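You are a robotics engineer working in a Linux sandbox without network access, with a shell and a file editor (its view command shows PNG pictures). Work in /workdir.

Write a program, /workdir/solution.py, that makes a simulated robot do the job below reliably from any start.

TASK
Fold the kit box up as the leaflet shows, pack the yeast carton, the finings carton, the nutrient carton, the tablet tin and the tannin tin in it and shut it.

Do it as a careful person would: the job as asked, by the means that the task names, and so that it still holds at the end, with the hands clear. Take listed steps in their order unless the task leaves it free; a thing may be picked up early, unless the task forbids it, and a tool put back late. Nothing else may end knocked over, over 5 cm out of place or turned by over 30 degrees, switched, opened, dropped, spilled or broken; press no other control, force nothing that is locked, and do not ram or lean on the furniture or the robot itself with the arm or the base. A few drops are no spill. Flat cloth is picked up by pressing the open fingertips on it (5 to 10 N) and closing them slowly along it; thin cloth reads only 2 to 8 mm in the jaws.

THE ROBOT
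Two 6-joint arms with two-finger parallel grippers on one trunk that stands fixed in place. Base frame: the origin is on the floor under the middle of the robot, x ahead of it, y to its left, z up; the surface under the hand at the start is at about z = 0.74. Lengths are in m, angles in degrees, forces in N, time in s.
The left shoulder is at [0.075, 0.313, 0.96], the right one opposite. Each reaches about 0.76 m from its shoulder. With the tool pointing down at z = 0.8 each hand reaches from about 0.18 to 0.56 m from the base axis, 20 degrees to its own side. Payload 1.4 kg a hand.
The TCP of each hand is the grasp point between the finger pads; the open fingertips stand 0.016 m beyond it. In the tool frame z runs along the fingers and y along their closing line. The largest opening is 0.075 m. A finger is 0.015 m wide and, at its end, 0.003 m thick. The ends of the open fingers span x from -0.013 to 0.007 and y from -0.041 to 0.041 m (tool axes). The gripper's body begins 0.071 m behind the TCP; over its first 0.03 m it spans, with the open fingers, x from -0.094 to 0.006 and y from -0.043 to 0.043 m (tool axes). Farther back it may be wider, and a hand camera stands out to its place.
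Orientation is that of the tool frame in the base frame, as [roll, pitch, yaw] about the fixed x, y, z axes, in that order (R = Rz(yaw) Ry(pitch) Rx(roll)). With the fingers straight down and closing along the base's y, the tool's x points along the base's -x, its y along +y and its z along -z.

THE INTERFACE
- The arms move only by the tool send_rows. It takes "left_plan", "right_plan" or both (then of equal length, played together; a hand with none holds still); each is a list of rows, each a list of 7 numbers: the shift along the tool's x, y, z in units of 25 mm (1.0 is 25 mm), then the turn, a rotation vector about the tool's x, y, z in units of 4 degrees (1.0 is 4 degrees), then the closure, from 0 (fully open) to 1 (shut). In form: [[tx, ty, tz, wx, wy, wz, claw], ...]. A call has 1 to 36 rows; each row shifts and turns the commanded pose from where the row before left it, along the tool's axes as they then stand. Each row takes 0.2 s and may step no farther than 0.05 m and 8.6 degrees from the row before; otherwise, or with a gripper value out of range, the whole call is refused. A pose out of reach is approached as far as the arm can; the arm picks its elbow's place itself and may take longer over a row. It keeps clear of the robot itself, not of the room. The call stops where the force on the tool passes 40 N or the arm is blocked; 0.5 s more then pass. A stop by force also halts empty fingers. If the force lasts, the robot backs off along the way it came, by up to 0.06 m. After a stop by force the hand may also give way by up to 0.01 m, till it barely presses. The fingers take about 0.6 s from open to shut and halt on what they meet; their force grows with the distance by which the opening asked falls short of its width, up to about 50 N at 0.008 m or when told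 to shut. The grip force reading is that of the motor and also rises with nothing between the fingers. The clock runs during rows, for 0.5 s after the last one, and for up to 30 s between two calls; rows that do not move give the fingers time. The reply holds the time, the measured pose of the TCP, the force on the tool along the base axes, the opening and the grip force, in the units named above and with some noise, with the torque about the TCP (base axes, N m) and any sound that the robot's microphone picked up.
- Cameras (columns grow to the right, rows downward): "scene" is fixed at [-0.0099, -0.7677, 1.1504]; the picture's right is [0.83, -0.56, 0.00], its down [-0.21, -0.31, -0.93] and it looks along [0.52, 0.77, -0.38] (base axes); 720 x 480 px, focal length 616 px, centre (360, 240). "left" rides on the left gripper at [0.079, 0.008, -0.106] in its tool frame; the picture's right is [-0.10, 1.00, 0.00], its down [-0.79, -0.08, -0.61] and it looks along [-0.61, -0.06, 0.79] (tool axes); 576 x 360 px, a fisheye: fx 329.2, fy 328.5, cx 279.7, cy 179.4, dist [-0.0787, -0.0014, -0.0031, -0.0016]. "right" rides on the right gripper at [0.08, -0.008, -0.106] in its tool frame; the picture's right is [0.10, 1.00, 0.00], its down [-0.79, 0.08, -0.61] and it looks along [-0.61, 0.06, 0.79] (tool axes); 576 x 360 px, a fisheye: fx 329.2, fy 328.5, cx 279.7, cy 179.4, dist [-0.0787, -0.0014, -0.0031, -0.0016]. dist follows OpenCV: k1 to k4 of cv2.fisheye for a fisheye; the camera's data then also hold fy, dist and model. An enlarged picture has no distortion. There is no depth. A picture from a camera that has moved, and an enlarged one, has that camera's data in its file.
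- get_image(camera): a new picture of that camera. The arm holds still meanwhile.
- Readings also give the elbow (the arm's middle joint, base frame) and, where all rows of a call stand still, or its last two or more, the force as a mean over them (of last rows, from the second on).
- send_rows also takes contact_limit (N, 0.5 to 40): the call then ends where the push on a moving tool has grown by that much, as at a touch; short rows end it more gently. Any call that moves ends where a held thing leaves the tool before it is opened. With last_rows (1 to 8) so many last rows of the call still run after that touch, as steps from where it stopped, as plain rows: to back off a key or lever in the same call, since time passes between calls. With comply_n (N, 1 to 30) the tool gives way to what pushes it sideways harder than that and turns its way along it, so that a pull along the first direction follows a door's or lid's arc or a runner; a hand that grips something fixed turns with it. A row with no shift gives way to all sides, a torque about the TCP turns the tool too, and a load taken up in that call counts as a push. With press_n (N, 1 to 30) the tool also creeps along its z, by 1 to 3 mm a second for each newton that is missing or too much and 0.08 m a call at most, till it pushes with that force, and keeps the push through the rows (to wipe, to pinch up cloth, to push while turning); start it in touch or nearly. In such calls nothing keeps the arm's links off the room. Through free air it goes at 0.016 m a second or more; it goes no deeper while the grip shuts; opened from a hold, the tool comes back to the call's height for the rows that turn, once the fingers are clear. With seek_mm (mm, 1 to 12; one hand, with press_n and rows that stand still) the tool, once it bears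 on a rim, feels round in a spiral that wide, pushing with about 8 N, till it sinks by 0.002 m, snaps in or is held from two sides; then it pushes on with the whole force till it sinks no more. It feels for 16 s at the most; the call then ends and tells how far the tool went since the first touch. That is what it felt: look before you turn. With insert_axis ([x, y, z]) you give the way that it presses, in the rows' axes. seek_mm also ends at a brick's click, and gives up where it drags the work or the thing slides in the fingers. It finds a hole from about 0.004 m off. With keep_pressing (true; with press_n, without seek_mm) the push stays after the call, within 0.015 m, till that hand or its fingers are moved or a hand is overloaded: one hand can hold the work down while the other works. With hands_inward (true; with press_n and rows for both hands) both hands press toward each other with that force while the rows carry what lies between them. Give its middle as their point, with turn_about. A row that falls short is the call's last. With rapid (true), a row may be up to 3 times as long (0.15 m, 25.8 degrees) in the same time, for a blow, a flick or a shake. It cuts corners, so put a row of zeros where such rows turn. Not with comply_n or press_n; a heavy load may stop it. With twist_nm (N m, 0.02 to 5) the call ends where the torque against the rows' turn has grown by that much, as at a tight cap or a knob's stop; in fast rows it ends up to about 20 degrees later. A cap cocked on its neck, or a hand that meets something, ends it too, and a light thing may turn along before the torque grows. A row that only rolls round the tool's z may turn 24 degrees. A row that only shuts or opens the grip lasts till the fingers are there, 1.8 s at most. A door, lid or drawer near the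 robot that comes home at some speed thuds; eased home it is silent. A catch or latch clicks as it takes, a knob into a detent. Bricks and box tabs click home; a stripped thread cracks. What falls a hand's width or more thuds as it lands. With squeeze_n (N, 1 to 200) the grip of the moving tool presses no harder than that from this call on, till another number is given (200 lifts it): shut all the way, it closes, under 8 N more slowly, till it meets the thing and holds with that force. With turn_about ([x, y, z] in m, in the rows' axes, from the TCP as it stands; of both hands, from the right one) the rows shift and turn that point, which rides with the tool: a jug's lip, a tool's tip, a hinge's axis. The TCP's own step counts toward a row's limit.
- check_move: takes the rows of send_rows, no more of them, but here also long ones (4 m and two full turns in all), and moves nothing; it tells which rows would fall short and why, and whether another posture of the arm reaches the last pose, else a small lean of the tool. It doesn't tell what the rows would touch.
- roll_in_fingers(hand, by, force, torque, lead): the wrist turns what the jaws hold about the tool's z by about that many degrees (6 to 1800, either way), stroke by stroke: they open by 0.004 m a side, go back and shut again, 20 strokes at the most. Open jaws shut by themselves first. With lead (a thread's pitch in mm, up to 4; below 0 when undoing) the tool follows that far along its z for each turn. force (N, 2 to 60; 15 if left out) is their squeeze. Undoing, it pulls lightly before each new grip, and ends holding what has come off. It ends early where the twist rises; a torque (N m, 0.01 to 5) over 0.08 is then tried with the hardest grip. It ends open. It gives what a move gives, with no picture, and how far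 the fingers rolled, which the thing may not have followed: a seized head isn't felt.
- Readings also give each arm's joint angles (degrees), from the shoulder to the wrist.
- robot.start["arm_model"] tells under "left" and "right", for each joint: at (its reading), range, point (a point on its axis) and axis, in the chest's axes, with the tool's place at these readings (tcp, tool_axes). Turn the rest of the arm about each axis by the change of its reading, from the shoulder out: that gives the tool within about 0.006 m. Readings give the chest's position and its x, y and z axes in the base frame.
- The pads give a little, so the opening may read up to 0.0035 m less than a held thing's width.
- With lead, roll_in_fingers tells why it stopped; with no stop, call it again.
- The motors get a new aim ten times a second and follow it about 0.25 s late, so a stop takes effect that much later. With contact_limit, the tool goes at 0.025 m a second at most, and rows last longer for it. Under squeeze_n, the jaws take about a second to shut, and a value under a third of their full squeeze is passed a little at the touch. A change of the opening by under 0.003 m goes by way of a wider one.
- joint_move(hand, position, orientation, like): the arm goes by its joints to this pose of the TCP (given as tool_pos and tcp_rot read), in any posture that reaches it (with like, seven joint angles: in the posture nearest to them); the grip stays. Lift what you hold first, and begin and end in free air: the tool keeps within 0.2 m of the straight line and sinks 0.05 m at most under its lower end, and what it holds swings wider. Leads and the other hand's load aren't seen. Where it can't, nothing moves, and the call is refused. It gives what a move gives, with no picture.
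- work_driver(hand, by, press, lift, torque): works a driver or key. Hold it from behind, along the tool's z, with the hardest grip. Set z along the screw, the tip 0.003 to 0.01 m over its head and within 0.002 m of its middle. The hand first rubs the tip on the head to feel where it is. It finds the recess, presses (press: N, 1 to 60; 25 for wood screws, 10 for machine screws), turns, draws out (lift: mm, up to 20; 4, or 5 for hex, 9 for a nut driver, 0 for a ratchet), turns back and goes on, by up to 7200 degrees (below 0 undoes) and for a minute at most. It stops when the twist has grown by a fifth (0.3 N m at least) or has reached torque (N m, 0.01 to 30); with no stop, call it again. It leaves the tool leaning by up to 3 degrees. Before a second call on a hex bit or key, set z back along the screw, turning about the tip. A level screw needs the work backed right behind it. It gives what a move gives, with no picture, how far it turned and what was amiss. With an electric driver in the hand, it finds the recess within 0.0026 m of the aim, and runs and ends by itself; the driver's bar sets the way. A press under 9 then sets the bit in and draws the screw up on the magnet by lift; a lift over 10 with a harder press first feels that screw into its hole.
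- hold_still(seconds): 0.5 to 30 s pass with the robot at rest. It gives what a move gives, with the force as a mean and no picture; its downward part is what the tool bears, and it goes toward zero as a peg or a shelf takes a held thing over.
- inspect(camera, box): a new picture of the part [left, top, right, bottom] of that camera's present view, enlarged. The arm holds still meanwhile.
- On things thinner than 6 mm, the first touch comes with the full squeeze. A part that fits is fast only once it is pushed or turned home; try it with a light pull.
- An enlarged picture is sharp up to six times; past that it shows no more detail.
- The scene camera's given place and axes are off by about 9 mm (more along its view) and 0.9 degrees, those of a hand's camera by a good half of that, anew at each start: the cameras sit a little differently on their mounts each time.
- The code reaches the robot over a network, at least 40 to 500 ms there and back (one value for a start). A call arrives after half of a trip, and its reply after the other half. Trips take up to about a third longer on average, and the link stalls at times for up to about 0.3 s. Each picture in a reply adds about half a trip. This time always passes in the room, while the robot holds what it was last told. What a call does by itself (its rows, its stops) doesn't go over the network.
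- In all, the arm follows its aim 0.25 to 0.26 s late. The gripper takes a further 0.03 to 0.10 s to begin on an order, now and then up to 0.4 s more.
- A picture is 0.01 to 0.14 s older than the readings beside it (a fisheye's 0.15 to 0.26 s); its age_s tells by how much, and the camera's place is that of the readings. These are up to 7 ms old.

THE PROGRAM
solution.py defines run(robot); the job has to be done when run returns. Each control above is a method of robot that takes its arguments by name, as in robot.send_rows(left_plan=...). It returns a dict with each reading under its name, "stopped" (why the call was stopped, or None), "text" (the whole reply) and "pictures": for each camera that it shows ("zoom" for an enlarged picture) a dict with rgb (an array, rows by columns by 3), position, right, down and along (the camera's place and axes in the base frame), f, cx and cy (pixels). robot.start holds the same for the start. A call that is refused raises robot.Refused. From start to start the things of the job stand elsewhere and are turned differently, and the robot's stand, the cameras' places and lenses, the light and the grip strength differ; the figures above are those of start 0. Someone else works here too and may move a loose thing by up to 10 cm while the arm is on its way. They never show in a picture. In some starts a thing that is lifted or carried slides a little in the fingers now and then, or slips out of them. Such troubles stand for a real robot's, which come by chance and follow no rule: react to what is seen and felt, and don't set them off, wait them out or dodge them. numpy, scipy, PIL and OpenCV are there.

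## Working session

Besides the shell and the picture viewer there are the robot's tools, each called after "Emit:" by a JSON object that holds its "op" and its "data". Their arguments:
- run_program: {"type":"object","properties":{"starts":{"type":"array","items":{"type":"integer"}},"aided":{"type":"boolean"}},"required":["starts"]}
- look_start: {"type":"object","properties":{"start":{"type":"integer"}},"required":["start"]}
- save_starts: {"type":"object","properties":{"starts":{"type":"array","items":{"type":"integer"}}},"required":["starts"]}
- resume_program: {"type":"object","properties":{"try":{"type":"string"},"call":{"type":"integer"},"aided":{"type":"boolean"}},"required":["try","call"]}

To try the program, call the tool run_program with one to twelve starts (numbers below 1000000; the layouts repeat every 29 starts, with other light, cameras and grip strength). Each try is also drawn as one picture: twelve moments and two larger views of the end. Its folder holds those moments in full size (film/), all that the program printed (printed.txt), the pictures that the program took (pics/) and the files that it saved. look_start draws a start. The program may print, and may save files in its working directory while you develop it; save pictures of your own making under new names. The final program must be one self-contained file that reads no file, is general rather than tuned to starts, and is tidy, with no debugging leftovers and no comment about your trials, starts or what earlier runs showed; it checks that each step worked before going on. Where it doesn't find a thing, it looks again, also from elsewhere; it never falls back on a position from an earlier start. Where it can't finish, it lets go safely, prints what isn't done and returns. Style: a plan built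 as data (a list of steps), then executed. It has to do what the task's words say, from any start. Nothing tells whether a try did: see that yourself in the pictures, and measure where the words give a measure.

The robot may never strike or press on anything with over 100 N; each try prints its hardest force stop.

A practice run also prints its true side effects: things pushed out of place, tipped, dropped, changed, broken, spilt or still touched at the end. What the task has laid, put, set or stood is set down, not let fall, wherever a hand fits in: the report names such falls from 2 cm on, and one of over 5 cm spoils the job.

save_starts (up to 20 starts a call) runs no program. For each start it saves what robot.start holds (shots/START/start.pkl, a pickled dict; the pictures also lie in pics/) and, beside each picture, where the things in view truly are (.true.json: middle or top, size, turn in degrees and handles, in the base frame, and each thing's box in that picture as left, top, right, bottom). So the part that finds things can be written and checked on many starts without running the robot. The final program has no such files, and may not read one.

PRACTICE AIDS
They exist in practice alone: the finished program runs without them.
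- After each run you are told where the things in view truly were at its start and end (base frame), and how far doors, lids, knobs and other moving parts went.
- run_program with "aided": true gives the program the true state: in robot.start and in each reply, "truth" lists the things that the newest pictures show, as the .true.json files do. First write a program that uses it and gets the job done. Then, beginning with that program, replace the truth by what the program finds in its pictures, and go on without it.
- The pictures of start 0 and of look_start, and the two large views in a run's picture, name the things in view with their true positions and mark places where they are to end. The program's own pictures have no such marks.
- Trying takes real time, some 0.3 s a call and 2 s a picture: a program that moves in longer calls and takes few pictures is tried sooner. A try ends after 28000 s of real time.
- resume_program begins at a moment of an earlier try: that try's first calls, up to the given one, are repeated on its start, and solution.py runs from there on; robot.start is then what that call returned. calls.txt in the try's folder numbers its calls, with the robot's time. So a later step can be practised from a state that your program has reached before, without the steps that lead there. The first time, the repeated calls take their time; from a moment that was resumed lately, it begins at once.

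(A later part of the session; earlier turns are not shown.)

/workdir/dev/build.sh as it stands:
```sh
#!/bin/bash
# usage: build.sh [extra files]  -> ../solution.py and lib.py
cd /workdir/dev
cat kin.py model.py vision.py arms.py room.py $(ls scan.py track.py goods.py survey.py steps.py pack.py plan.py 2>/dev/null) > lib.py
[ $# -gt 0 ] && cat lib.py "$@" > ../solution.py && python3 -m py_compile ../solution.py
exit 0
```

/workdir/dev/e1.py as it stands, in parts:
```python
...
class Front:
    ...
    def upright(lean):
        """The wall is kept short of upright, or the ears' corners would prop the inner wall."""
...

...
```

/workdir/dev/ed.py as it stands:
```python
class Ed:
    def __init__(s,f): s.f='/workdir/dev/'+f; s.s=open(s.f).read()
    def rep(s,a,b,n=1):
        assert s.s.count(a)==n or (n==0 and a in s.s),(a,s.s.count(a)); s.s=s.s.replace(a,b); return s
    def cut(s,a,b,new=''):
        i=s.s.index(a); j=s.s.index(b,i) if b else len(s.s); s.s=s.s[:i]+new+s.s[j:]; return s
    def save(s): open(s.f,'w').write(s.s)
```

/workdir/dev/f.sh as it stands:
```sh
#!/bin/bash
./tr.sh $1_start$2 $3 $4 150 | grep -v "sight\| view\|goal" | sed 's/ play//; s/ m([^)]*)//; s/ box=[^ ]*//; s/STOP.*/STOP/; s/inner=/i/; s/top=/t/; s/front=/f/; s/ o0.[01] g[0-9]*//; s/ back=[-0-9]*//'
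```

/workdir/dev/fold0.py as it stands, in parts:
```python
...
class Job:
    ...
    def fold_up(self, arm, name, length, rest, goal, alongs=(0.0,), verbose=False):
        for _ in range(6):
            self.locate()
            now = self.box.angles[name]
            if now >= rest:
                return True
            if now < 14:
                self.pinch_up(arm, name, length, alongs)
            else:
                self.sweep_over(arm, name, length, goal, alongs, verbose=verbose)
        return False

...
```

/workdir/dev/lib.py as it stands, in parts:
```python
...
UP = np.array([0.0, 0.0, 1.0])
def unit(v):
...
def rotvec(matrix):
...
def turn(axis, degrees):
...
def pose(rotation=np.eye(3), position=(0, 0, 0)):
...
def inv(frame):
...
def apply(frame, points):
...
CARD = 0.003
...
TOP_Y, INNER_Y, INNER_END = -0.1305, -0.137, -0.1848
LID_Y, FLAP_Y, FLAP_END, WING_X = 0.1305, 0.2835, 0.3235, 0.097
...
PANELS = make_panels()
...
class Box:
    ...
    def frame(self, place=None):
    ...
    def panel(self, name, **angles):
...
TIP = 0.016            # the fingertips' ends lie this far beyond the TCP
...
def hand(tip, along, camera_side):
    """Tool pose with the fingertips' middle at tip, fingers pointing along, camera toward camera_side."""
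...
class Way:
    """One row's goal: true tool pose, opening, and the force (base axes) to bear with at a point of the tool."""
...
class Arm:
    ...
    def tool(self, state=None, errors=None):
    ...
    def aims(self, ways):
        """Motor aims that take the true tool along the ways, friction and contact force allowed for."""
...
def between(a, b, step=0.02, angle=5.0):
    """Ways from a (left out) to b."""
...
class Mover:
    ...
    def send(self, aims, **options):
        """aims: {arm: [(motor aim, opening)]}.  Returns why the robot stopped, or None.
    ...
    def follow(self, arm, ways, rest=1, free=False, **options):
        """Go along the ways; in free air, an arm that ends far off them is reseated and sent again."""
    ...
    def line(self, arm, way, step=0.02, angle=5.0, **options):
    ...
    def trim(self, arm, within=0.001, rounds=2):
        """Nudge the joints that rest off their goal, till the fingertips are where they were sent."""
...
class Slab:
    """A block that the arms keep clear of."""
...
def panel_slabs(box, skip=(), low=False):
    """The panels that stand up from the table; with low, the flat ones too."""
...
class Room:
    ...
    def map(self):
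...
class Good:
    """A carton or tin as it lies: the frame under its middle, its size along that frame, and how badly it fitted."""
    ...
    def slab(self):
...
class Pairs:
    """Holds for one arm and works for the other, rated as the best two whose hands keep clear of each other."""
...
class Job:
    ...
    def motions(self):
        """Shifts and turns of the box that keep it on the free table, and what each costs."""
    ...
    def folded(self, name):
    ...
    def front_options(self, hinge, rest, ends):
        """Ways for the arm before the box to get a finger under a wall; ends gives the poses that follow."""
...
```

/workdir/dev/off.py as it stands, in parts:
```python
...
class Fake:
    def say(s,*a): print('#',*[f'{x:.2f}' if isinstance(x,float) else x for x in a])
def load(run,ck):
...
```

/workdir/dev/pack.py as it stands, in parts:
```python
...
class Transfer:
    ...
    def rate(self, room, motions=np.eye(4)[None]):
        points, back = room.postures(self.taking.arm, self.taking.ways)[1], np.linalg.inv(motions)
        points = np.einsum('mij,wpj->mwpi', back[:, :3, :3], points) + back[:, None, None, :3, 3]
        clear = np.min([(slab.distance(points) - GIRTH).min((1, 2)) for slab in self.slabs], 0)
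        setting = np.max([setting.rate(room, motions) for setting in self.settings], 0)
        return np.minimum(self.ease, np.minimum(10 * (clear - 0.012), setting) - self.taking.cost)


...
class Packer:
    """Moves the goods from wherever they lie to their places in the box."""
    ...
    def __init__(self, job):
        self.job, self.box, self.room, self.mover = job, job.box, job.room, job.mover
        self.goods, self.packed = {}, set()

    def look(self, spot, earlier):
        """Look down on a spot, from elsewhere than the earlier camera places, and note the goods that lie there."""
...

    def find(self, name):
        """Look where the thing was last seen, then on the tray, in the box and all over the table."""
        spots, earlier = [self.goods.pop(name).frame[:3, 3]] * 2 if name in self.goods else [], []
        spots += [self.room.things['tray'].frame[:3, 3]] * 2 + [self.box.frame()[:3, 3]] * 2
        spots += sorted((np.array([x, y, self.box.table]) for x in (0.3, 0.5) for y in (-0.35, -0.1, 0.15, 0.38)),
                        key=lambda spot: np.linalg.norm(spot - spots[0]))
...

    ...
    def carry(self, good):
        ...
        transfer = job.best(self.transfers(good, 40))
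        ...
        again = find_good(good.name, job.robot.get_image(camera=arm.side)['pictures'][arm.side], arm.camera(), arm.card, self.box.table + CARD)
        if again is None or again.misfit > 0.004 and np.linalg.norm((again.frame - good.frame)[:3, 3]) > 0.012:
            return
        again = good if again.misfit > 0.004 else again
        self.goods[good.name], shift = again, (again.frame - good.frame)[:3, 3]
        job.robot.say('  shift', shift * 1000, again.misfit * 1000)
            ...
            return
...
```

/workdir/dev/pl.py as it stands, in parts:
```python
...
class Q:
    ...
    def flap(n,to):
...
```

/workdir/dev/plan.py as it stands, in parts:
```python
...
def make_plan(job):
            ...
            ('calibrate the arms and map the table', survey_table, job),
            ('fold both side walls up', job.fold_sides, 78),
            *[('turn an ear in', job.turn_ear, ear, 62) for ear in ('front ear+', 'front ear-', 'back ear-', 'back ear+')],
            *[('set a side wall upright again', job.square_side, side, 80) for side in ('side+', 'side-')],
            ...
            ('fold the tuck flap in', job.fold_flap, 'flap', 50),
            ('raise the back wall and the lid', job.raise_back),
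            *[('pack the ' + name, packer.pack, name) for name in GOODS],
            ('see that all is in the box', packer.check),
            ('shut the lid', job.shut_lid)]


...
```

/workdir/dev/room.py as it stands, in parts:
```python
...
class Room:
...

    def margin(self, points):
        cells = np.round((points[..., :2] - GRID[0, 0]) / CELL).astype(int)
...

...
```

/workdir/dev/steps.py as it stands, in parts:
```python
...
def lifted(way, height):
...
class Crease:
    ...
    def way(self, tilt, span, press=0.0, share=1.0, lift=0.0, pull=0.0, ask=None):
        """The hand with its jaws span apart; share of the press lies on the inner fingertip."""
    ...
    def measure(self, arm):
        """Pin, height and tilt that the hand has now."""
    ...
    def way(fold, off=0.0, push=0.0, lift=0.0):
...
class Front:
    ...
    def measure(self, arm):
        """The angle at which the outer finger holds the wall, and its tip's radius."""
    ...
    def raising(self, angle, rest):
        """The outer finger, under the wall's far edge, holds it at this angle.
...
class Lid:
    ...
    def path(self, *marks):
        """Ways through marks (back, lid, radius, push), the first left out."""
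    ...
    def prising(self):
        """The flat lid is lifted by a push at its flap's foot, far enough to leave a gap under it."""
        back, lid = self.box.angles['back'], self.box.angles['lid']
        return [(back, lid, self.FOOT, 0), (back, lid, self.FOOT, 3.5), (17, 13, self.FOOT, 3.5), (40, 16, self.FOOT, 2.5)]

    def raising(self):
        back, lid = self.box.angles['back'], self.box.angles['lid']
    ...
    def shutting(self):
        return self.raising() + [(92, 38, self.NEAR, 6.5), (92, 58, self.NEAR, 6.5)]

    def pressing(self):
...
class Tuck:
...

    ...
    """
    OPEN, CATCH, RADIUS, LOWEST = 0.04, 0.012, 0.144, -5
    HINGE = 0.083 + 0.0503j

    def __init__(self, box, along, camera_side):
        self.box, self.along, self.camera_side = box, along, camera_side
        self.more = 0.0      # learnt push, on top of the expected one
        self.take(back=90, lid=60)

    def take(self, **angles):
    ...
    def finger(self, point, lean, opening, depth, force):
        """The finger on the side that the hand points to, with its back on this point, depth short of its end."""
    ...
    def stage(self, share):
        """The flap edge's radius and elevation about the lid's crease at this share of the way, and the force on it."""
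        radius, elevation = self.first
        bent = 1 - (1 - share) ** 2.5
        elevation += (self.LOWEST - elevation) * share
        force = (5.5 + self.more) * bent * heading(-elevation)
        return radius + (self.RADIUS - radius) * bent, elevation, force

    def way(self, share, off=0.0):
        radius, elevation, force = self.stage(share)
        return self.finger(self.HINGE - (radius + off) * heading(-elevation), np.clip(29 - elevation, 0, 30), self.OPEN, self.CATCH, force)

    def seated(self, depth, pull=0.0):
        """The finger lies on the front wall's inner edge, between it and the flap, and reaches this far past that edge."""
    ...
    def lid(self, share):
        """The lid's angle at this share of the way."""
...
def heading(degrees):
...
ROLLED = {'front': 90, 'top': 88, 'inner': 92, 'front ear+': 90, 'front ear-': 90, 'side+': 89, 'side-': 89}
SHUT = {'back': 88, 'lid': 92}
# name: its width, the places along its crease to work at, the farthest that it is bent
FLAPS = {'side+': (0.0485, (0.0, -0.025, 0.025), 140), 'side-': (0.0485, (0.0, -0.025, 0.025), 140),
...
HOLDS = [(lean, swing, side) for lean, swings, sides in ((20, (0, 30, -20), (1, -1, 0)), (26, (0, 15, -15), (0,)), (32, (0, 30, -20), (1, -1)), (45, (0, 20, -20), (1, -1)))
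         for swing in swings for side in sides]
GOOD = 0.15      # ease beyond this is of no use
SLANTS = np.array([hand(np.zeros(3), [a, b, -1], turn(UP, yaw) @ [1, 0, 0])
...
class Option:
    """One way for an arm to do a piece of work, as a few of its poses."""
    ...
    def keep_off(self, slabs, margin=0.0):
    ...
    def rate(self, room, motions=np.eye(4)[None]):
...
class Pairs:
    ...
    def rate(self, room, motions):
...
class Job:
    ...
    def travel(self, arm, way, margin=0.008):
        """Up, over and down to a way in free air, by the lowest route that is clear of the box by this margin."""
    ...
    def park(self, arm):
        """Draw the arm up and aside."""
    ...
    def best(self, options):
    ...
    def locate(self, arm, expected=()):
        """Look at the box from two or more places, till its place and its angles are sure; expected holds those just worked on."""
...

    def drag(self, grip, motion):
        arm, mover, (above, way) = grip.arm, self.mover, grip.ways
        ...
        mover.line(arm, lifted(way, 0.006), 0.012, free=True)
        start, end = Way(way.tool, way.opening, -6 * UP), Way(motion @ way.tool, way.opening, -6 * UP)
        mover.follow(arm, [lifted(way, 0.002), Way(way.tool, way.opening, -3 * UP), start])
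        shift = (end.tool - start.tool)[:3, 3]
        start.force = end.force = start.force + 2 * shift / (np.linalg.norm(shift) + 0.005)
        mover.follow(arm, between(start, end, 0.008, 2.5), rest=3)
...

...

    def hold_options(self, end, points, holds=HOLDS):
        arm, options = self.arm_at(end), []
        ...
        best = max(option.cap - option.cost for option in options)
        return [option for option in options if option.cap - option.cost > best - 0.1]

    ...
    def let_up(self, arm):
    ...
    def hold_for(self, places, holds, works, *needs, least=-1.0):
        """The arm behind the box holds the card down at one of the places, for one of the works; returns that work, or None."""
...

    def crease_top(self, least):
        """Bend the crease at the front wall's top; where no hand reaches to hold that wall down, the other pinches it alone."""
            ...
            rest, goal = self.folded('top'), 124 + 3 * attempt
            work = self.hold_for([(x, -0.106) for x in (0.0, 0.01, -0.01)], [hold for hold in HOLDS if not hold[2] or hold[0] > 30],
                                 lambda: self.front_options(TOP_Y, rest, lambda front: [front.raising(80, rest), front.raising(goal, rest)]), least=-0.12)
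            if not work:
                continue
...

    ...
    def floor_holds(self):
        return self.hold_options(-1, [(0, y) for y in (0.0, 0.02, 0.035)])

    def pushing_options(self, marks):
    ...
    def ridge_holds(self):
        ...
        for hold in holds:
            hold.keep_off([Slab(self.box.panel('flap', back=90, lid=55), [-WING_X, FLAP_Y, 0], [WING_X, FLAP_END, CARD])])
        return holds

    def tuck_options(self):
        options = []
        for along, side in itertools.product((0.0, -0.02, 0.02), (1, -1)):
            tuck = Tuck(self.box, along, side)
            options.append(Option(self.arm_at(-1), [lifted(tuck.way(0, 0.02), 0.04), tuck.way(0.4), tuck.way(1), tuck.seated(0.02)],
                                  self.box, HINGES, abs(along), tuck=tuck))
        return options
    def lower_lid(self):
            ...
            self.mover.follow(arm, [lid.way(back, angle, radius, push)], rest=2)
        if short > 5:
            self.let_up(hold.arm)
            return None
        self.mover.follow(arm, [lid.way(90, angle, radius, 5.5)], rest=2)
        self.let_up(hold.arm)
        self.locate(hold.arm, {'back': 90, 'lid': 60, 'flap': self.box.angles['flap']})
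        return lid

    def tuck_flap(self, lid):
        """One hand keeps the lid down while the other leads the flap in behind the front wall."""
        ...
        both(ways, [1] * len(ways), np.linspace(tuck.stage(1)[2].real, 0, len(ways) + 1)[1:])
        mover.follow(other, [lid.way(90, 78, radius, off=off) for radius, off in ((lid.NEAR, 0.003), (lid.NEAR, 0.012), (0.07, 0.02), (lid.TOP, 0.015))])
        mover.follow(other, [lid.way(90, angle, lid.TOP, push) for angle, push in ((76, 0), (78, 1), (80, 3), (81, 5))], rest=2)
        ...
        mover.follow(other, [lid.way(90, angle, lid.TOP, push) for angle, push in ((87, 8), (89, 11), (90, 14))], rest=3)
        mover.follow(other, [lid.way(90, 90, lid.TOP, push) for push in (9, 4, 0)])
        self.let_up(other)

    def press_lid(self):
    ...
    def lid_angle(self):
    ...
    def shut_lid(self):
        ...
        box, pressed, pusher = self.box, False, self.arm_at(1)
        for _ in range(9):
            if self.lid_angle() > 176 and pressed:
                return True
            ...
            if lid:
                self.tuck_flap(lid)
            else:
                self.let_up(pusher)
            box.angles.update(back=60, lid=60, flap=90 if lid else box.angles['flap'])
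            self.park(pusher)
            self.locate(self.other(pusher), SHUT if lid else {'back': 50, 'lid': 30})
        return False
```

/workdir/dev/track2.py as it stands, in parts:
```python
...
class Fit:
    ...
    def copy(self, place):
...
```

```bash
cd /workdir/dev; cp steps.py steps_v18.py; cat > /tmp/p5.py <<'E'
import sys; sys.path.insert(0,'/workdir/dev')
from ed import Ed
e=Ed('steps.py')
e.rep('''        return self.hold_options(-1, [(0, y) for y in (0.0, 0.02, 0.035)])
''','''        """Holds on the floor that leave room for the lid to come upright."""
        raised = copy.deepcopy(self.box)
        raised.angles.update(back=92, lid=16)
        holds = self.hold_options(-1, [(0, y) for y in (-0.032, -0.02, -0.005, 0.01)], pruned=1.0)
        for hold in holds:
            hold.keep_off(panel_slabs(raised, set(PANELS) - {'lid', 'flap', 'wing+', 'wing-'}), 0.008)
        return [hold for hold in holds if hold.cap > max(other.cap for other in holds) - 0.1]
''')
e.rep("def hold_options(self, end, points, holds=HOLDS):","def hold_options(self, end, points, holds=HOLDS, pruned=0.1):")
e.rep("option.cap - option.cost > best - 0.1]","option.cap - option.cost > best - pruned]")
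e.rep('''        return self.raising() + [(92, 38, self.NEAR, 6.5), (92, 58, self.NEAR, 6.5)]
''','''        back, lid = self.box.angles['back'], self.box.angles['lid']
        first = self.raising() + [(92, 38, self.NEAR, 6.2)] if back + lid < 120 else [(back, lid, self.NEAR, 0)]
        return first + [(92, 58, self.NEAR, 5.6)]
''')
e.rep("OPEN, CATCH, RADIUS, LOWEST = 0.04, 0.012, 0.144, -5","OPEN, CATCH, RADIUS, OVER, LOWEST = 0.04, 0.012, 0.144, 5, -5\n    BENT = 0.68      # the share of the way at which the flap is bent in, still above the front wall")
e.rep("        self.more = 0.0      # learnt push, on top of the expected one\n","        self.more, self.rise = 0.0, 0.0      # learnt push and elevation, on top of the expected ones\n")
e.rep('''        bent = 1 - (1 - share) ** 2.5
        elevation += (self.LOWEST - elevation) * share
''','''        bent = 1 - max(0.0, 1 - share / self.BENT) ** 1.5
        elevation = np.interp(share, [0, self.BENT, 1], [elevation, self.OVER, self.LOWEST])
''')
e.rep('''        return self.finger(self.HINGE - (radius + off) * heading(-elevation), np.clip(29 - elevation, 0, 30), self.OPEN, self.CATCH, force)
''','''        point = self.HINGE - (radius + off) * heading(-elevation - np.interp(share, [self.BENT, 1], [self.rise, 0]))
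        return self.finger(point, np.clip(30 - elevation, 0, 30), self.OPEN, self.CATCH, force)
''')
e.rep('''            hold.keep_off([Slab(self.box.panel('flap', back=90, lid=55), [-WING_X, FLAP_Y, 0], [WING_X, FLAP_END, CARD])])
        return holds
''','''            hold.keep_off([Slab(self.box.panel('flap', back=90, lid=55), [-WING_X, FLAP_Y, 0], [WING_X, FLAP_END, CARD])])
            hold.ways[0] = self.off_ridge(hold.ways[1].tool)[-2]
        return holds

    def off_ridge(self, tool):
        """Ways that draw a finger off the front wall's top and out from under the flap."""
        return [Way(pose(position=self.box.frame()[:3, :3] @ [0, -back, lift]) @ tool, 0.0)
                for back, lift in ((0, 0.003), (0.005, 0.007), (0.018, 0.01), (0.04, 0.014), (0.06, 0.025), (0.07, 0.045))]
''')
e.rep('''        if short > 5:
            self.let_up(hold.arm)
            return None
        self.mover.follow(arm, [lid.way(90, angle, radius, 5.5)], rest=2)
        self.let_up(hold.arm)
''','''        if short < 5:
            self.mover.follow(arm, [lid.way(90, angle, radius, 5)], rest=2)
        self.mover.follow(hold.arm, self.off_ridge(hold.arm.tool()))
        if short >= 5:
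            return None
''')
e.cut('    def tuck_flap(self, lid):','        mover.follow(other, [lid.way(90, 78, radius, off=off)','''    def lead_flap(self, lid, work):
        """One hand keeps the lid down while the other leads the flap in behind the front wall; it backs out if it does not get there."""
        mover, arm, tuck, other = self.mover, work.arm, work.how['tuck'], self.other(work.arm)
        self.robot.say('tuck', work.rate(self.room), tuck.along, tuck.camera_side)
        tuck.take()
        self.travel(arm, lifted(tuck.way(0, 0.02), 0.04))
        mover.line(arm, tuck.way(0, 0.012), 0.012, free=True)
        mover.trim(arm, 0.002)
        mover.line(arm, tuck.way(0), 0.004)

        def both(ways, shares, pushes):
            holds = [lid.way(90, max(58, tuck.lid(share) - 2), lid.NEAR, 5, push) for share, push in zip(shares, pushes)]
            mover.send({hand: hand.aims(rows + rows[-1:]) for hand, rows in ((arm, ways), (other, holds))})

        def carry(shares):
            both([tuck.way(share) for share in shares], shares, [tuck.stage(share)[2].real for share in shares])
            short, high = np.subtract(tuck.measure(arm), tuck.stage(shares[-1])[:2])
            self.robot.say('   share', shares[-1], 'short', short * 1000, 'high', high, tuck.more, tuck.rise)
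            tuck.more, tuck.rise = np.clip(tuck.more + 250 * short, -4, 6), np.clip(tuck.rise - 0.7 * high, -2, 4)
            return short, high
        marks = (0, 0.12, 0.26, 0.4, 0.54, tuck.BENT)
        for a, b in zip(marks, marks[1:]):
            short, high = carry(np.linspace(a, b, 5)[1:])
        for _ in range(3):
            if short > 0.003:
                short, high = carry([tuck.BENT] * 2)
        if short < 0.008:
            short, high = carry(np.linspace(tuck.BENT, 1, 8)[1:])
            if short < 0.008 and high < 5:
                ways = between(tuck.way(1), tuck.seated(0.02), 0.002)
                both(ways, [1] * len(ways), np.linspace(tuck.stage(1)[2].real, 0, len(ways) + 1)[1:])
                return True
            carry(np.linspace(1, tuck.BENT, 4)[1:])
        tuck.more = -2
        carry(np.linspace(tuck.BENT, 0, 10)[1:])
        mover.follow(arm, [tuck.way(0, 0.01), tuck.way(0, 0.02), lifted(tuck.way(0, 0.025), 0.02), lifted(tuck.way(0, 0.025), 0.04)])
        self.locate(arm, {'back': 90, 'lid': 60, 'flap': 70})
        return False

    def tuck_flap(self, lid):
        """Lead the flap in, then press the lid down while the finger that led it is drawn out."""
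        for _ in range(3):
            work = self.best(self.tuck_options())
            if self.lead_flap(lid, work):
                break
        else:
            return False
        mover, arm, tuck, other = self.mover, work.arm, work.how['tuck'], self.other(work.arm)
''')
e.rep('''        mover.follow(other, [lid.way(90, 90, lid.TOP, push) for push in (9, 4, 0)])
        self.let_up(other)
''','''        mover.follow(other, [lid.way(90, 90, lid.TOP, push) for push in (9, 4, 0)])
        return True
''')
e.rep('''            if lid:
                self.tuck_flap(lid)
            else:
                self.let_up(pusher)
            box.angles.update(back=60, lid=60, flap=90 if lid else box.angles['flap'])
            self.park(pusher)
            self.locate(self.other(pusher), SHUT if lid else {'back': 50, 'lid': 30})
''','''            tucked = lid is not None and self.tuck_flap(lid)
            self.let_up(pusher)
            box.angles.update(back=60, lid=60, flap=90 if tucked else box.angles['flap'])
            self.park(pusher)
            self.locate(self.other(pusher), SHUT if tucked else {'back': 85, 'lid': 50} if lid else {'back': 50, 'lid': 30})
''')
e.rep("        for _ in range(9):\n            if self.lid_angle() > 176","        for _ in range(6):\n            if self.lid_angle() > 176")
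e.save()
e=Ed('pack.py')
e.rep('''        if again is None or again.misfit > 0.004 and np.linalg.norm((again.frame - good.frame)[:3, 3]) > 0.012:
            return
        again = good if again.misfit > 0.004 else again
''','''        if again and again.misfit > max(0.0025, good.misfit) and np.linalg.norm((again.frame - good.frame)[:3, 3]) < 0.012:
            again = Good(good.name, pose(good.frame[:3, :3], (good.frame + again.frame)[:3, 3] / 2), good.size, good.misfit)
        if again is None or again.misfit > 0.004:
            return
''')
e.rep('''        return np.minimum(self.ease, np.minimum(10 * (clear - 0.012), setting) - self.taking.cost)
''','''        return np.minimum(max(self.ease, 0.03), np.minimum(10 * (clear - 0.012), setting) - self.taking.cost) + 0.7 * min(self.ease - 0.03, 0)
''')
e.save()
E
python3 /tmp/p5.py; ./build.sh; cat > /tmp/t.py <<'E'
import sys; sys.path.insert(0,'/workdir/dev')
from off import *
for s in (29,34,41,45,52):
    job=load(f'083_start{s}','s14'); H=job.floor_holds()
    if s==29: print(len(H),[(h.how['kind'][1:],round(float(apply(inv(job.box.frame())@h.ways[-1].tool,[0,0,TIP])[1]),3),round(float(h.cap),2)) for h in sorted(H,key=lambda h:-h.cap)[:14]])
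    import lib
    d=pickle.load(open(f'/workdir/runs/083_start{s}/ck_s15.pkl','rb')); job.box.place=d['box']['place']; H=job.floor_holds(); h=job.best(H); print(s,len(H),h.how,h.rate(job.room),h.cap)
    job=load(f'083_start{s}','s17' if s==45 else 's21')
    d=sorted(glob.glob(f'/workdir/runs/083_start{s}/ck_[0-9]*.pkl'),key=lambda f:int(f.split('ck_')[1][:-4]))
    if s in (29,41): job.box.place=pickle.load(open(d[-1],'rb'))['box']['place']; print('  ridge',job.best(job.ridge_holds()).rate(job.room),job.best(job.tuck_options()).rate(job.room))
E
python3 /tmp/t.py; cat scan.py
```

```text
14 [((20, 0, 1), -0.02, 0.08), ((20, 0, -1), -0.02, 0.08), ((20, 0, 1), -0.005, 0.04), ((20, -20, 1), -0.024, 0.04), ((20, 0, -1), -0.005, 0.03), ((32, 0, -1), -0.005, 0.01), ((32, 0, 1), -0.005, 0.01), ((20, 30, -1), -0.026, 0.0), ((20, 0, 1), 0.01, -0.01), ((20, 0, -1), 0.01, -0.01), ((20, 0, 1), -0.032, -0.01), ((20, 0, -1), -0.032, -0.01), ((32, 0, -1), 0.01, -0.02), ((32, 0, 1), 0.01, -0.02)]
29 14 {'kind': ('right', 20, -20, 1)} [0.04] 0.040377930596002545
  ridge [0.15] [0.15]
34 14 {'kind': ('left', 20, 30, 1)} [0.01] 0.016270147199015702
41 14 {'kind': ('left', 20, 0, -1)} [0.07] 0.07648862140698796
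  ridge [0.15] [0.15]
45 13 {'kind': ('left', 20, 0, -1)} [0.07] 0.07709863761828083
52 14 {'kind': ('left', 20, 0, -1)} [0.07] 0.07653201072452152


# ---------------------------------------------------------------- the table and what stands on it
def log_colours(picture, blur=0.6):
    return np.log(cv2.GaussianBlur(picture['rgb'].astype(np.float32), (0, 0), blur) + 4)


def in_view(pixels):
    """Whether a hand's camera sees these pixels, past its own open fingers."""
    u, v = np.abs(pixels[..., 0] - 280), pixels[..., 1]
    return (u < 270) & (v > 3) & (v < 255) & ((v < 110) | (u < 70) | (u > 0.75 * v + 30))


def card_colour(views, box):
    """The flat card's log colour in each view."""
    spots = apply(box.frame(), [(x, y, CARD) for x in np.linspace(-0.09, 0.09, 9) for y in np.linspace(-0.15, 0.28, 20)])
    pixels = [project(picture, apply(inv(camera), spots)) for picture, camera in views]
    return [np.median(sample(log_colours(picture), seen[in_view(seen)][None])[0], 0) for (picture, _), seen in zip(views, pixels)]


def mosaic(views, box):
    """Per cell of the table: the median warmth, and the step in brightness away from the robot."""
    points, layers = np.dstack([GRID, np.full(GRID.shape[:2], box.table)]), []
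    for (picture, camera), card in zip(views, card_colour(views, box)):
        pixels = project(picture, apply(inv(camera), points))
        colour = sample(log_colours(picture, 1.0), pixels) - card
        layer = np.dstack([colour[..., 0] - colour[..., 2], np.abs(gaussian_filter1d(colour.mean(2), 1, 0, order=1))])
        layers.append(np.ma.array(layer, mask=np.repeat(~in_view(pixels)[..., None], 2, 2)))
    return np.ma.median(np.ma.array(layers), 0).filled(0).astype(np.float32).transpose(2, 0, 1)


def best_fit(image, inside, outside, yaws, allowed, table):
    """The frame in which the image is highest within one rectangle (x0, x1, y0, y1) and lowest in the rest of another."""
    offsets, found = np.stack(np.meshgrid(*[np.arange(-56, 57) * CELL] * 2, indexing='ij'), -1), []
    for yaw in yaws:
        x, y = np.moveaxis(offsets @ turn(UP, yaw)[:2, :2], -1, 0)
        within, around = (np.clip(np.min([x - a, b - x, y - c, d - y], 0) / CELL + 0.5, 0, 1) for a, b, c, d in (inside, outside))
        around = around - within
        score = cv2.filter2D(image, -1, np.float32(within / within.sum() - around / max(around.sum(), 1)))
        at = np.unravel_index(np.where(allowed, score, -np.inf).argmax(), score.shape)
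        found.append((score[at], yaw, *GRID[at]))
    _, yaw, x, y = max(found)
    return pose(turn(UP, yaw), [x, y, table])


def scan_room(room, views, box):
    """Find the table's near edge, the tray and the leaflet, in pictures that show the flat blank."""
    warmth, step = mosaic(views, box)
    x, y, centre = GRID[..., 0], GRID[..., 1], box.frame()[:3, 3]
    near = footprint(box)[:, 0].min()
    lines = np.percentile(cv2.dilate(step, np.ones((3, 1), np.uint8))[:, np.abs(y[0] + 0.1) < 0.45], 20, axis=1)
    edges = x[(lines > 0.035) & (lines >= np.roll(lines, 1)) & (x[:, 0] < near + 0.02), 0]
    edge = np.clip(edges[-1], near - 0.07, near + 0.005) if len(edges) else near - 0.02
    tray = best_fit(np.float32((warmth < -0.42) | (warmth > 0.35)), (-0.1, 0.1, -0.115, 0.115), (-0.125, 0.125, -0.14, 0.14),
                    range(-90, 90, 4), (x > edge + 0.06) & (np.abs(y) < 0.55), box.table)
    paper = np.float32((warmth < -0.24) & (Slab(tray, [-0.11, -0.125, -1], [0.11, 0.125, 1]).distance(np.dstack([GRID, x])) > 0))
    leaflet = best_fit(paper, (0, 0.035, -0.21, 0.21), (-0.035, 0.035, -0.25, 0.25), range(-45, 46, 2), x > centre[0] + 0.08, box.table)
    room.table, room.edge = box.table, edge
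    room.things = {'tray': Slab(tray, [-0.1, -0.115, 0], [0.1, 0.115, 0.028]),
                   'leaflet foot': Slab(leaflet, [-0.004, -0.225, 0], [0.2, 0.225, 0.01]),
                   'leaflet': Slab(leaflet @ pose(turn([0, 1, 0], 35)), [0, -0.225, 0], [0.01, 0.225, 0.32]),
                   'beyond': Slab(pose(position=(0, 0, box.table)), [0, -2, 0], [1, -0.74, 0.3])}
    room.map()
```

```bash
cd /workdir/dev; cat > /tmp/t.py <<'E'
import sys; sys.path.insert(0,'/workdir/dev')
from off import *
for s in (29,32,34,37,39,41,42,43,45,47,52,53):
    L=pickle.load(open(f'/workdir/runs/083_start{s}/log.pkl','rb')); d=pickle.load(open(f'/workdir/runs/083_start{s}/ck_cal.pkl','rb'))
    t=[t for x in L[:70] for t in x[2].get('truth',[]) if t['name']=='goods tray']
    if not t: continue
    t=t[-1]; F=inv(d['extra']['gauge'])@d['room']['things']['tray'][0]
    print(s,t['size'],np.round((F[:2,3]-t['centre'][:2])*1000),round((np.degrees(rotvec(F[:3,:3])[2])-t['yaw']+90)%180-90),t.get('handles'))
print(t)
for s in (39,53):
    job=load(f'083_start{s}','s7'); tray=job.room.things['tray']; rest=job.folded('top')
    need=Pairs(job.hold_options(1,[(x,-0.106) for x in (0.0,0.01,-0.01)],[h for h in HOLDS if not h[2] or h[0]>30]),job.front_options(TOP_Y,rest,lambda f:[f.raising(80,rest),f.raising(124,rest)]))
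    for dy in (0,.04,.08,.12):
        job.room.things['tray']=Slab(pose(position=[0,dy,0])@tray.frame,tray.low,tray.high); job.room.map()
        m,c=job.motions(); r=need.rate(job.room,m); k=np.argmax(r-c)
        print(s,dy,round(r[k],2),apply(m[k],job.box.frame()[:3,3]),round(np.degrees(rotvec(m[k][:3,:3])[2]+job.box.place[2])))
E
python3 /tmp/t.py; grep -h -A3 "STEP 8" ../runs/083_*/trace.txt ../runs/082_*/trace.txt | grep -c arrange; for f in ../runs/083_*/trace.txt ../runs/082_*/trace.txt; do echo -n "${f:8:12} "; awk '/STEP 8/{p=1} /STEP 9/{p=0} p' $f | grep "^# pair" | head -1; done | tr '\n' ' '
```

```text
29 [0.2, 0.23, 0.012] [-2. 24.] 90 None
32 [0.2, 0.23, 0.012] [9. 7.] 0 None
34 [0.2, 0.23, 0.012] [1. 4.] 2 None
37 [0.2, 0.23, 0.012] [-3. 33.] -87 None
39 [0.2, 0.23, 0.012] [1. 3.] 0 None
41 [0.2, 0.23, 0.012] [ 3. 11.] 0 None
42 [0.2, 0.23, 0.012] [17. -1.] 87 None
43 [0.2, 0.23, 0.012] [-2.  5.] 2 None
45 [0.2, 0.23, 0.012] [ 6. 12.] 1 None
47 [0.2, 0.23, 0.012] [-1.  6.] 1 None
52 [0.2, 0.23, 0.012] [-2.  6.] 2 None
53 [0.2, 0.23, 0.012] [4. 4.] 0 None
{'name': 'goods tray', 'centre': [0.458, 0.108, 0.746], 'size': [0.2, 0.23, 0.012], 'yaw': 99.0, 'tilt': 0, 'foot_top_z': [0.74, 0.752]}
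39 0 -0.18 [ 0.26 -0.3   0.74] -15
39 0.04 -0.0 [ 0.28 -0.27  0.74] -5
39 0.08 0.07 [ 0.3  -0.24  0.74] -5
39 0.12 0.07 [ 0.3  -0.24  0.74] -5
53 0 -0.33 [ 0.24 -0.33  0.74] -10
53 0.04 -0.03 [ 0.26 -0.27  0.74] 0
53 0.08 0.03 [ 0.28 -0.27  0.74] -10
53 0.12 0.03 [ 0.28 -0.27  0.74] -10
18
083_start29/ # pair 0.04 0.08 0.15 083_start32/ # pair -0.01 0.10 0.05 083_start34/ # pair 0.06 0.05 0.09 083_start37/ # pair 0.08 0.07 0.12 083_start39/ # pair -0.23 -0.22 -0.11 083_start41/ # pair 0.08 0.08 0.14 083_start42/ # pair 0.06 0.06 0.09 083_start43/ # pair 0.05 0.14 0.15 083_start45/ # pair 0.08 0.08 0.09 083_start47/ # pair 0.07 0.06 0.15 083_start52/ # pair 0.07 0.07 0.06 083_start53/ # pair -0.22 -0.21 0.00 082_start0/t # pair 0.08 0.08 0.15 082_start1/t # pair 0.06 0.06 0.05 082_start11/ # pair 0.04 0.14 0.04 082_start2/t # pair 0.06 0.06 0.10 082_start20/ # pair 0.03 0.10 0.03 082_start22/ # pair 0.08 0.08 0.07 082_start24/ 082_start27/ # pair 0.08 0.07 0.15 082_start4/t # pair 0.05 0.14 0.15 082_start6/t # pair 0.07 0.09 0.06 082_start7/t # pair 0.06 0.05 0.09 082_start9/t # pair 0.04 0.14 0.07 
```

```bash
cd /workdir/dev; ls ../runs/083_start39/pics | grep png | sort -n | sed -n 1,40p | tr '\n' ' '; python3 - <<'E'
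from PIL import Image
import os
P='/workdir/runs/083_start39/pics/'
L=sorted([f for f in os.listdir(P) if f.endswith('left.png')],key=lambda f:int(f.split('_')[0]))
ims=[Image.open(P+n).convert('RGB') for n in (L[0],L[3])]
W=Image.new('RGB',(1152,360)); [W.paste(im,(576*i,0)) for i,im in enumerate(ims)]; W.save('/tmp/v.png')
E
```

```text
000_left.png 000_right.png 000_scene.png 003_right.png 006_right.png 007_zoom.png 009_right.png 010_zoom.png 013_right.png 015_right.png 017_right.png 020_right.png 022_right.png 025_right.png 027_right.png 029_right.png 032_right.png 035_right.png 038_left.png 039_zoom.png 041_left.png 042_zoom.png 045_left.png 046_zoom.png 048_left.png 049_zoom.png 052_left.png 054_left.png 056_left.png 059_left.png 061_left.png 063_left.png 066_left.png 069_left.png 089_right.png 091_right.png 113_right.png 115_right.png 127_right.png 130_right.png 
```

View /tmp/v.png

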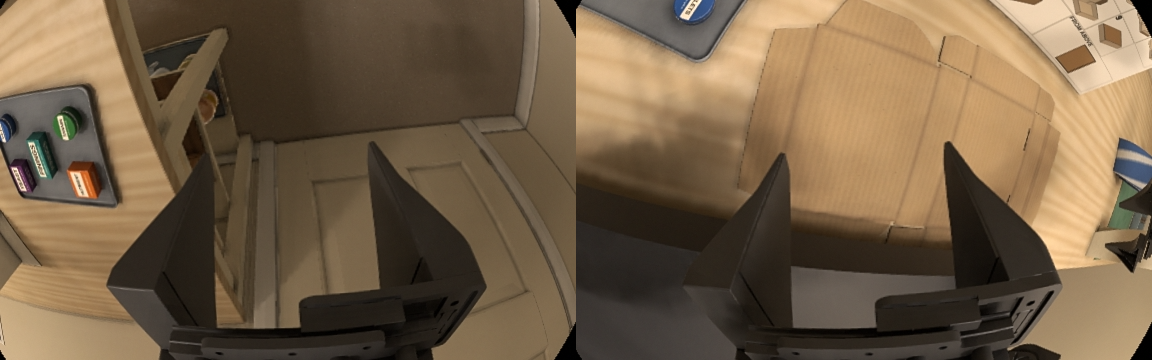

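```bash
cd /workdir/dev; cat > /tmp/p6.py <<'E'
import sys; sys.path.insert(0,'/workdir/dev')
from ed import Ed
e=Ed('room.py')
e.rep('''    def margin(self, points):''','''    def put(self, name, frame):
        self.things[name] = Slab(frame, self.things[name].low, self.things[name].high)
        self.map()

    def margin(self, points):''')
e.save()
e=Ed('steps.py')
e.rep('''    def drag(self, grip, motion):''','''    def drag(self, grip, motion, press=6.0):''')
e.rep("start, end = Way(way.tool, way.opening, -6 * UP), Way(motion @ way.tool, way.opening, -6 * UP)","start, end = Way(way.tool, way.opening, -press * UP), Way(motion @ way.tool, way.opening, -press * UP)")
e.rep("start.force + 2 * shift / (np.linalg.norm(shift) + 0.005)","start.force + press / 3 * shift / (np.linalg.norm(shift) + 0.005)")
e.rep('''            work = self.hold_for([(x, -0.106) for x in (0.0, 0.01, -0.01)], [hold for hold in HOLDS if not hold[2] or hold[0] > 30],
                                 lambda: self.front_options(TOP_Y, rest, lambda front: [front.raising(80, rest), front.raising(goal, rest)]), least=-0.12)
''','''            work = self.hold_for(*FRONT_HOLDS, lambda: self.creasing_options(rest, goal), least=-0.15)
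''')
e.rep('''    def crease_top(self, least):''','''    def creasing_options(self, rest, goal):
        return self.front_options(TOP_Y, rest, lambda front: [front.raising(80, rest), front.raising(goal, rest)])

    def crease_top(self, least):''')
e.rep('''GOOD = 0.15 ''','''FRONT_HOLDS = [(x, -0.106) for x in (0.0, 0.01, -0.01)], [hold for hold in HOLDS if not hold[2] or hold[0] > 30]
GOOD = 0.15 ''')
e.rep("SHUT = {'back': 88, 'lid': 92}\n","WALLED = {'side+': 82, 'side-': 82, 'front ear+': 75, 'front ear-': 75, 'back ear+': 70, 'back ear-': 70, 'top': 12}\nSHUT = {'back': 88, 'lid': 92}\n")
e.save()
e=Ed('pack.py')
e.rep("        self.goods, self.packed = {}, set()\n","        self.goods, self.packed, self.aside = {}, set(), np.zeros(3)\n")
e.rep('''    def find(self, name):''','''    def room_needed(self):
        """How far the tray has to go aside, so that the box can be brought to where both arms reach its front wall."""
        job, tray, angles = self.job, self.room.things['tray'].frame, dict(self.box.angles)
        self.box.angles.update(WALLED)
        need, rates = Pairs(job.hold_options(1, *FRONT_HOLDS), job.creasing_options(12, 124)), []
        shifts = np.outer((0.0, 0.095), unit((tray - self.box.frame())[:3, 3] * [0.5, 1, 0]))
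        for shift in shifts:
            self.room.put('tray', pose(position=shift) @ tray)
            rates.append(need.rate(self.room, job.motions()[0]).max())
            if rates[0] > -0.03:
                break
        job.robot.say('room', np.array(rates))
        self.room.put('tray', tray)
        self.box.angles.update(angles)
        return shifts[int(rates[-1] > rates[0] + 0.06)]

    def tray_grip(self, goods, shift):
        """The best place between the goods for the open fingertips to drag the tray by."""
        tray, options = self.room.things.pop('tray'), []
        for arm, along, quarter, yaw in itertools.product(self.job.arms, (0.058, 0.068), range(0, 360, 90), range(0, 360, 45)):
            way = Way(tray.frame @ hand(turn(UP, quarter) @ [along, 0, 0] + 0.004 * UP, -UP, turn(UP, yaw) @ [1, 0, 0]), 0.04)
            options.append(Option(arm, [lifted(way, 0.05), way], self.box))
            options[-1].keep_off([good.slab() for good in goods], 0.004)
        grip = max(options, key=lambda option: option.rate(self.room, np.array([np.eye(4), pose(position=shift)])).min())
        self.job.robot.say('tray', grip.arm.side, grip.rate(self.room), grip.cap, shift * 1000)
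        self.room.things['tray'] = tray
        return grip

    def move_tray(self, aside):
        """Drag the tray till it stands this far aside of its own place; the goods on it tell how far it went."""
        for _ in range(3):
            tray, shift = self.room.things['tray'].frame, aside - self.aside
            if np.linalg.norm(shift) < 0.016:
                break
            earlier = []
            before = {**self.look(tray[:3, 3], earlier), **self.look(tray[:3, 3], earlier)}
            grip = self.tray_grip(before.values(), shift)
            self.job.park(self.job.other(grip.arm))
            self.job.drag(grip, pose(position=shift), 10)
            after = self.look(tray[:3, 3] + shift, [])
            shift = np.median([(after[name].frame - before[name].frame)[:3, 3] for name in after if name in before] or [shift], 0)
            self.job.robot.say('  went', shift * 1000, len(before), len(after))
            self.aside = self.aside + shift
            self.room.put('tray', pose(position=shift) @ tray)
        return np.linalg.norm(aside - self.aside) < 0.04

    def make_room(self):
        return self.move_tray(self.room_needed())

    def find(self, name):''')
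e.save()
e=Ed('plan.py')
e.rep("""            ('fold both side walls up', job.fold_sides, 78),
""","""            ('draw the tray aside if it leaves the box too little room', packer.make_room),
            ('fold both side walls up', job.fold_sides, 78),
""")
e.rep("""            ('raise the back wall and the lid', job.raise_back),
""","""            ('raise the back wall and the lid', job.raise_back),
            ('have the tray back in its place', packer.move_tray, np.zeros(3)),
""")
e.save()
E
python3 /tmp/p6.py; ./build.sh; cat > /tmp/t.py <<'E'
import sys,time; sys.path.insert(0,'/workdir/dev')
from off import *
for r in sys.argv[1:]:
    job=load(r,'cal'); t=time.time(); print(r,end=' '); s=Packer(job).room_needed(); 
    if s.any(): print('   ->',s,round(time.time()-t))
E
(python3 /tmp/t.py 083_start{29,32,39,53,34,52} > /tmp/o1 &  python3 /tmp/t.py 082_start{0,24,27,1,6,20} 083_start43 > /tmp/o2; wait); cat /tmp/o1 /tmp/o2
```

```text
083_start29 # room [0.07]
083_start32 # room [0.03]
083_start39 # room [-0.16  0.07]
   -> [0.01 0.09 0.  ] 1
083_start53 # room [-0.31  0.03]
   -> [0.02 0.09 0.  ] 1
083_start34 # room [0.08]
083_start52 # room [0.08]
082_start0 # room [0.07]
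082_start24 # room [-0.39  0.03]
   -> [0.02 0.09 0.  ] 1
082_start27 # room [0.07]
082_start1 # room [0.08]
082_start6 # room [0.08]
082_start20 # room [0.08]
083_start43 # room [0.08]
```

```bash
cd /workdir/dev; for s in 32 34 52 43; do echo == $s; awk '/STEP 8/{p=1} /STEP 10/{p=0} p' ../runs/083_start$s/trace.txt | grep "^# \(STEP\|pull\|push up\|ridge\|{box\|hold failed\|GROSS\)\|click\|STOP" | grep -v "held thing" | sed 's/back ear[-+]: [0-9.]*,\?//g; s/front ear[-+]: [0-9.]*,\?//g; s/ m([^)]*)//; s/ z([^)]*)//; s/box: ([^)]*),//; s/ play//; s/STOP row/STOP/; s/(.... hand): the//' | cut -c1-105 | head -24; done
```

```text
== 32
# STEP 8 crease the front walls top 56
# push up 0.04 -1
# {   side-: 84.8, side+: 79.3, top: 65.9,  inner: 0.8, }
# STEP 9 roll the front wall over and lock its tabs
# pull {how: (0.0, -1, 0.2)} [0.15]
# push up 0.00 -1
# GROSS [0 6 1] {front: -12, top: 37}
# push up 0.00 -1
# GROSS [0 0 0] {front: -36, top: 32}
# pull {how: (0.0, -1, 0.2)} [0.15]
# GROSS [0 0 0] {front: -37, top: 33}
# GROSS [0 1 0] {front: -37, top: 36, }
# push up -0.03 -1
504 R(-30,-78,20) F(1,-1,22) o9.7 g15 top=80 inner=100 [heard: click, click]
# {   side-: 88.8, side+: 88.8, front: 89.5, top: 80.6,  inner: 98.4, }
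== 34
# STEP 8 crease the front walls top 56
# push up -0.04 1
# push up 0.04 1
# {  side+: 81.5, top: 51.4, inner: 12.8,   side-: 81.4, }
# STEP 9 roll the front wall over and lock its tabs
# pull {how: (0.025, -1, 0.45)} [-0.01]
# pull {how: (0.025, -1, 0.45)} [0.]
# push up 0.00 -1
454 L(-1,-86,46) F(-0,-1,-0) o66.1 g0 front=40 STOP 5  arm was blocked 
457 L(1,-77,59) F(0,-2,1) o66.1 g2 box=316,-236,743,-177,1 fe+=77 side+=73 front=58 fe-=78 STOP 6  arm wa
# ridge [0.12] -0.17 0.09
501 L(4,-74,4) F(-1,1,8) o14.0 g0 top=82 inner=97 [heard: click, click]
# {  side+: 88.9, front: 89.5, top: 81.6, inner: 97.4,   side-: 88.9, }
== 52
# STEP 8 crease the front walls top 56
# push up -0.04 -1
410 L(-48,-185,18) F(1,-0,2) o39.8 g0 STOP 3  force on the too
# push up -0.04 1
# { side+: 83.3,   top: 43.9, inner: 10.5, side-: 80.8,  }
# STEP 9 roll the front wall over and lock its tabs
# pull {how: (0.0, 1, 0.45)} [0.07]
# push up 0.00 -1
486 L(5,-126,27) F(1,0,1) o65.7 g0 STOP 4  force on the too
497 L(-6,-59,69) F(1,0,11) o34.4 g0 side+=89 fe+=86 front=43 top=93 fe-=86 STOP 6  arm was blocked 
500 L(12,-131,8) F(1,-1,5) o32.8 g0 side+=85 fe+=66 front=8 top=57 inner=14 fe-=73 STOP 7  force on the t
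# push up 0.00 -1
# push up 0.00 -1
579 L(1,-76,23) F(0,-1,12) o9.7 g12 box=296,-243,741,-178,0 top=79 inner=101 [heard: click, click]
# { side+: 89.1,   front: 89.5, top: 80.7, inner: 98.3, side-: 88.8,  }
== 43
# STEP 8 crease the front walls top 56
# push up -0.04 1
# push up -0.04 1
# { top: 61.1, inner: 4.9,   side+: 78.5, side-: 81.2,   wing+: 0.4}
# STEP 9 roll the front wall over and lock its tabs
# pull {how: (0.0, 1, 0.2)} [0.15]
# push up 0.00 1
# ridge [0.03] -0.14 0.11
455 R(86,-78,58) F(0,2,10) o0.2 g0 [heard: click, click]
# { top: 80.5, front: 89.5, inner: 98.5,   side+: 88.8, side-: 88.9,   wing+: 0.4}
```

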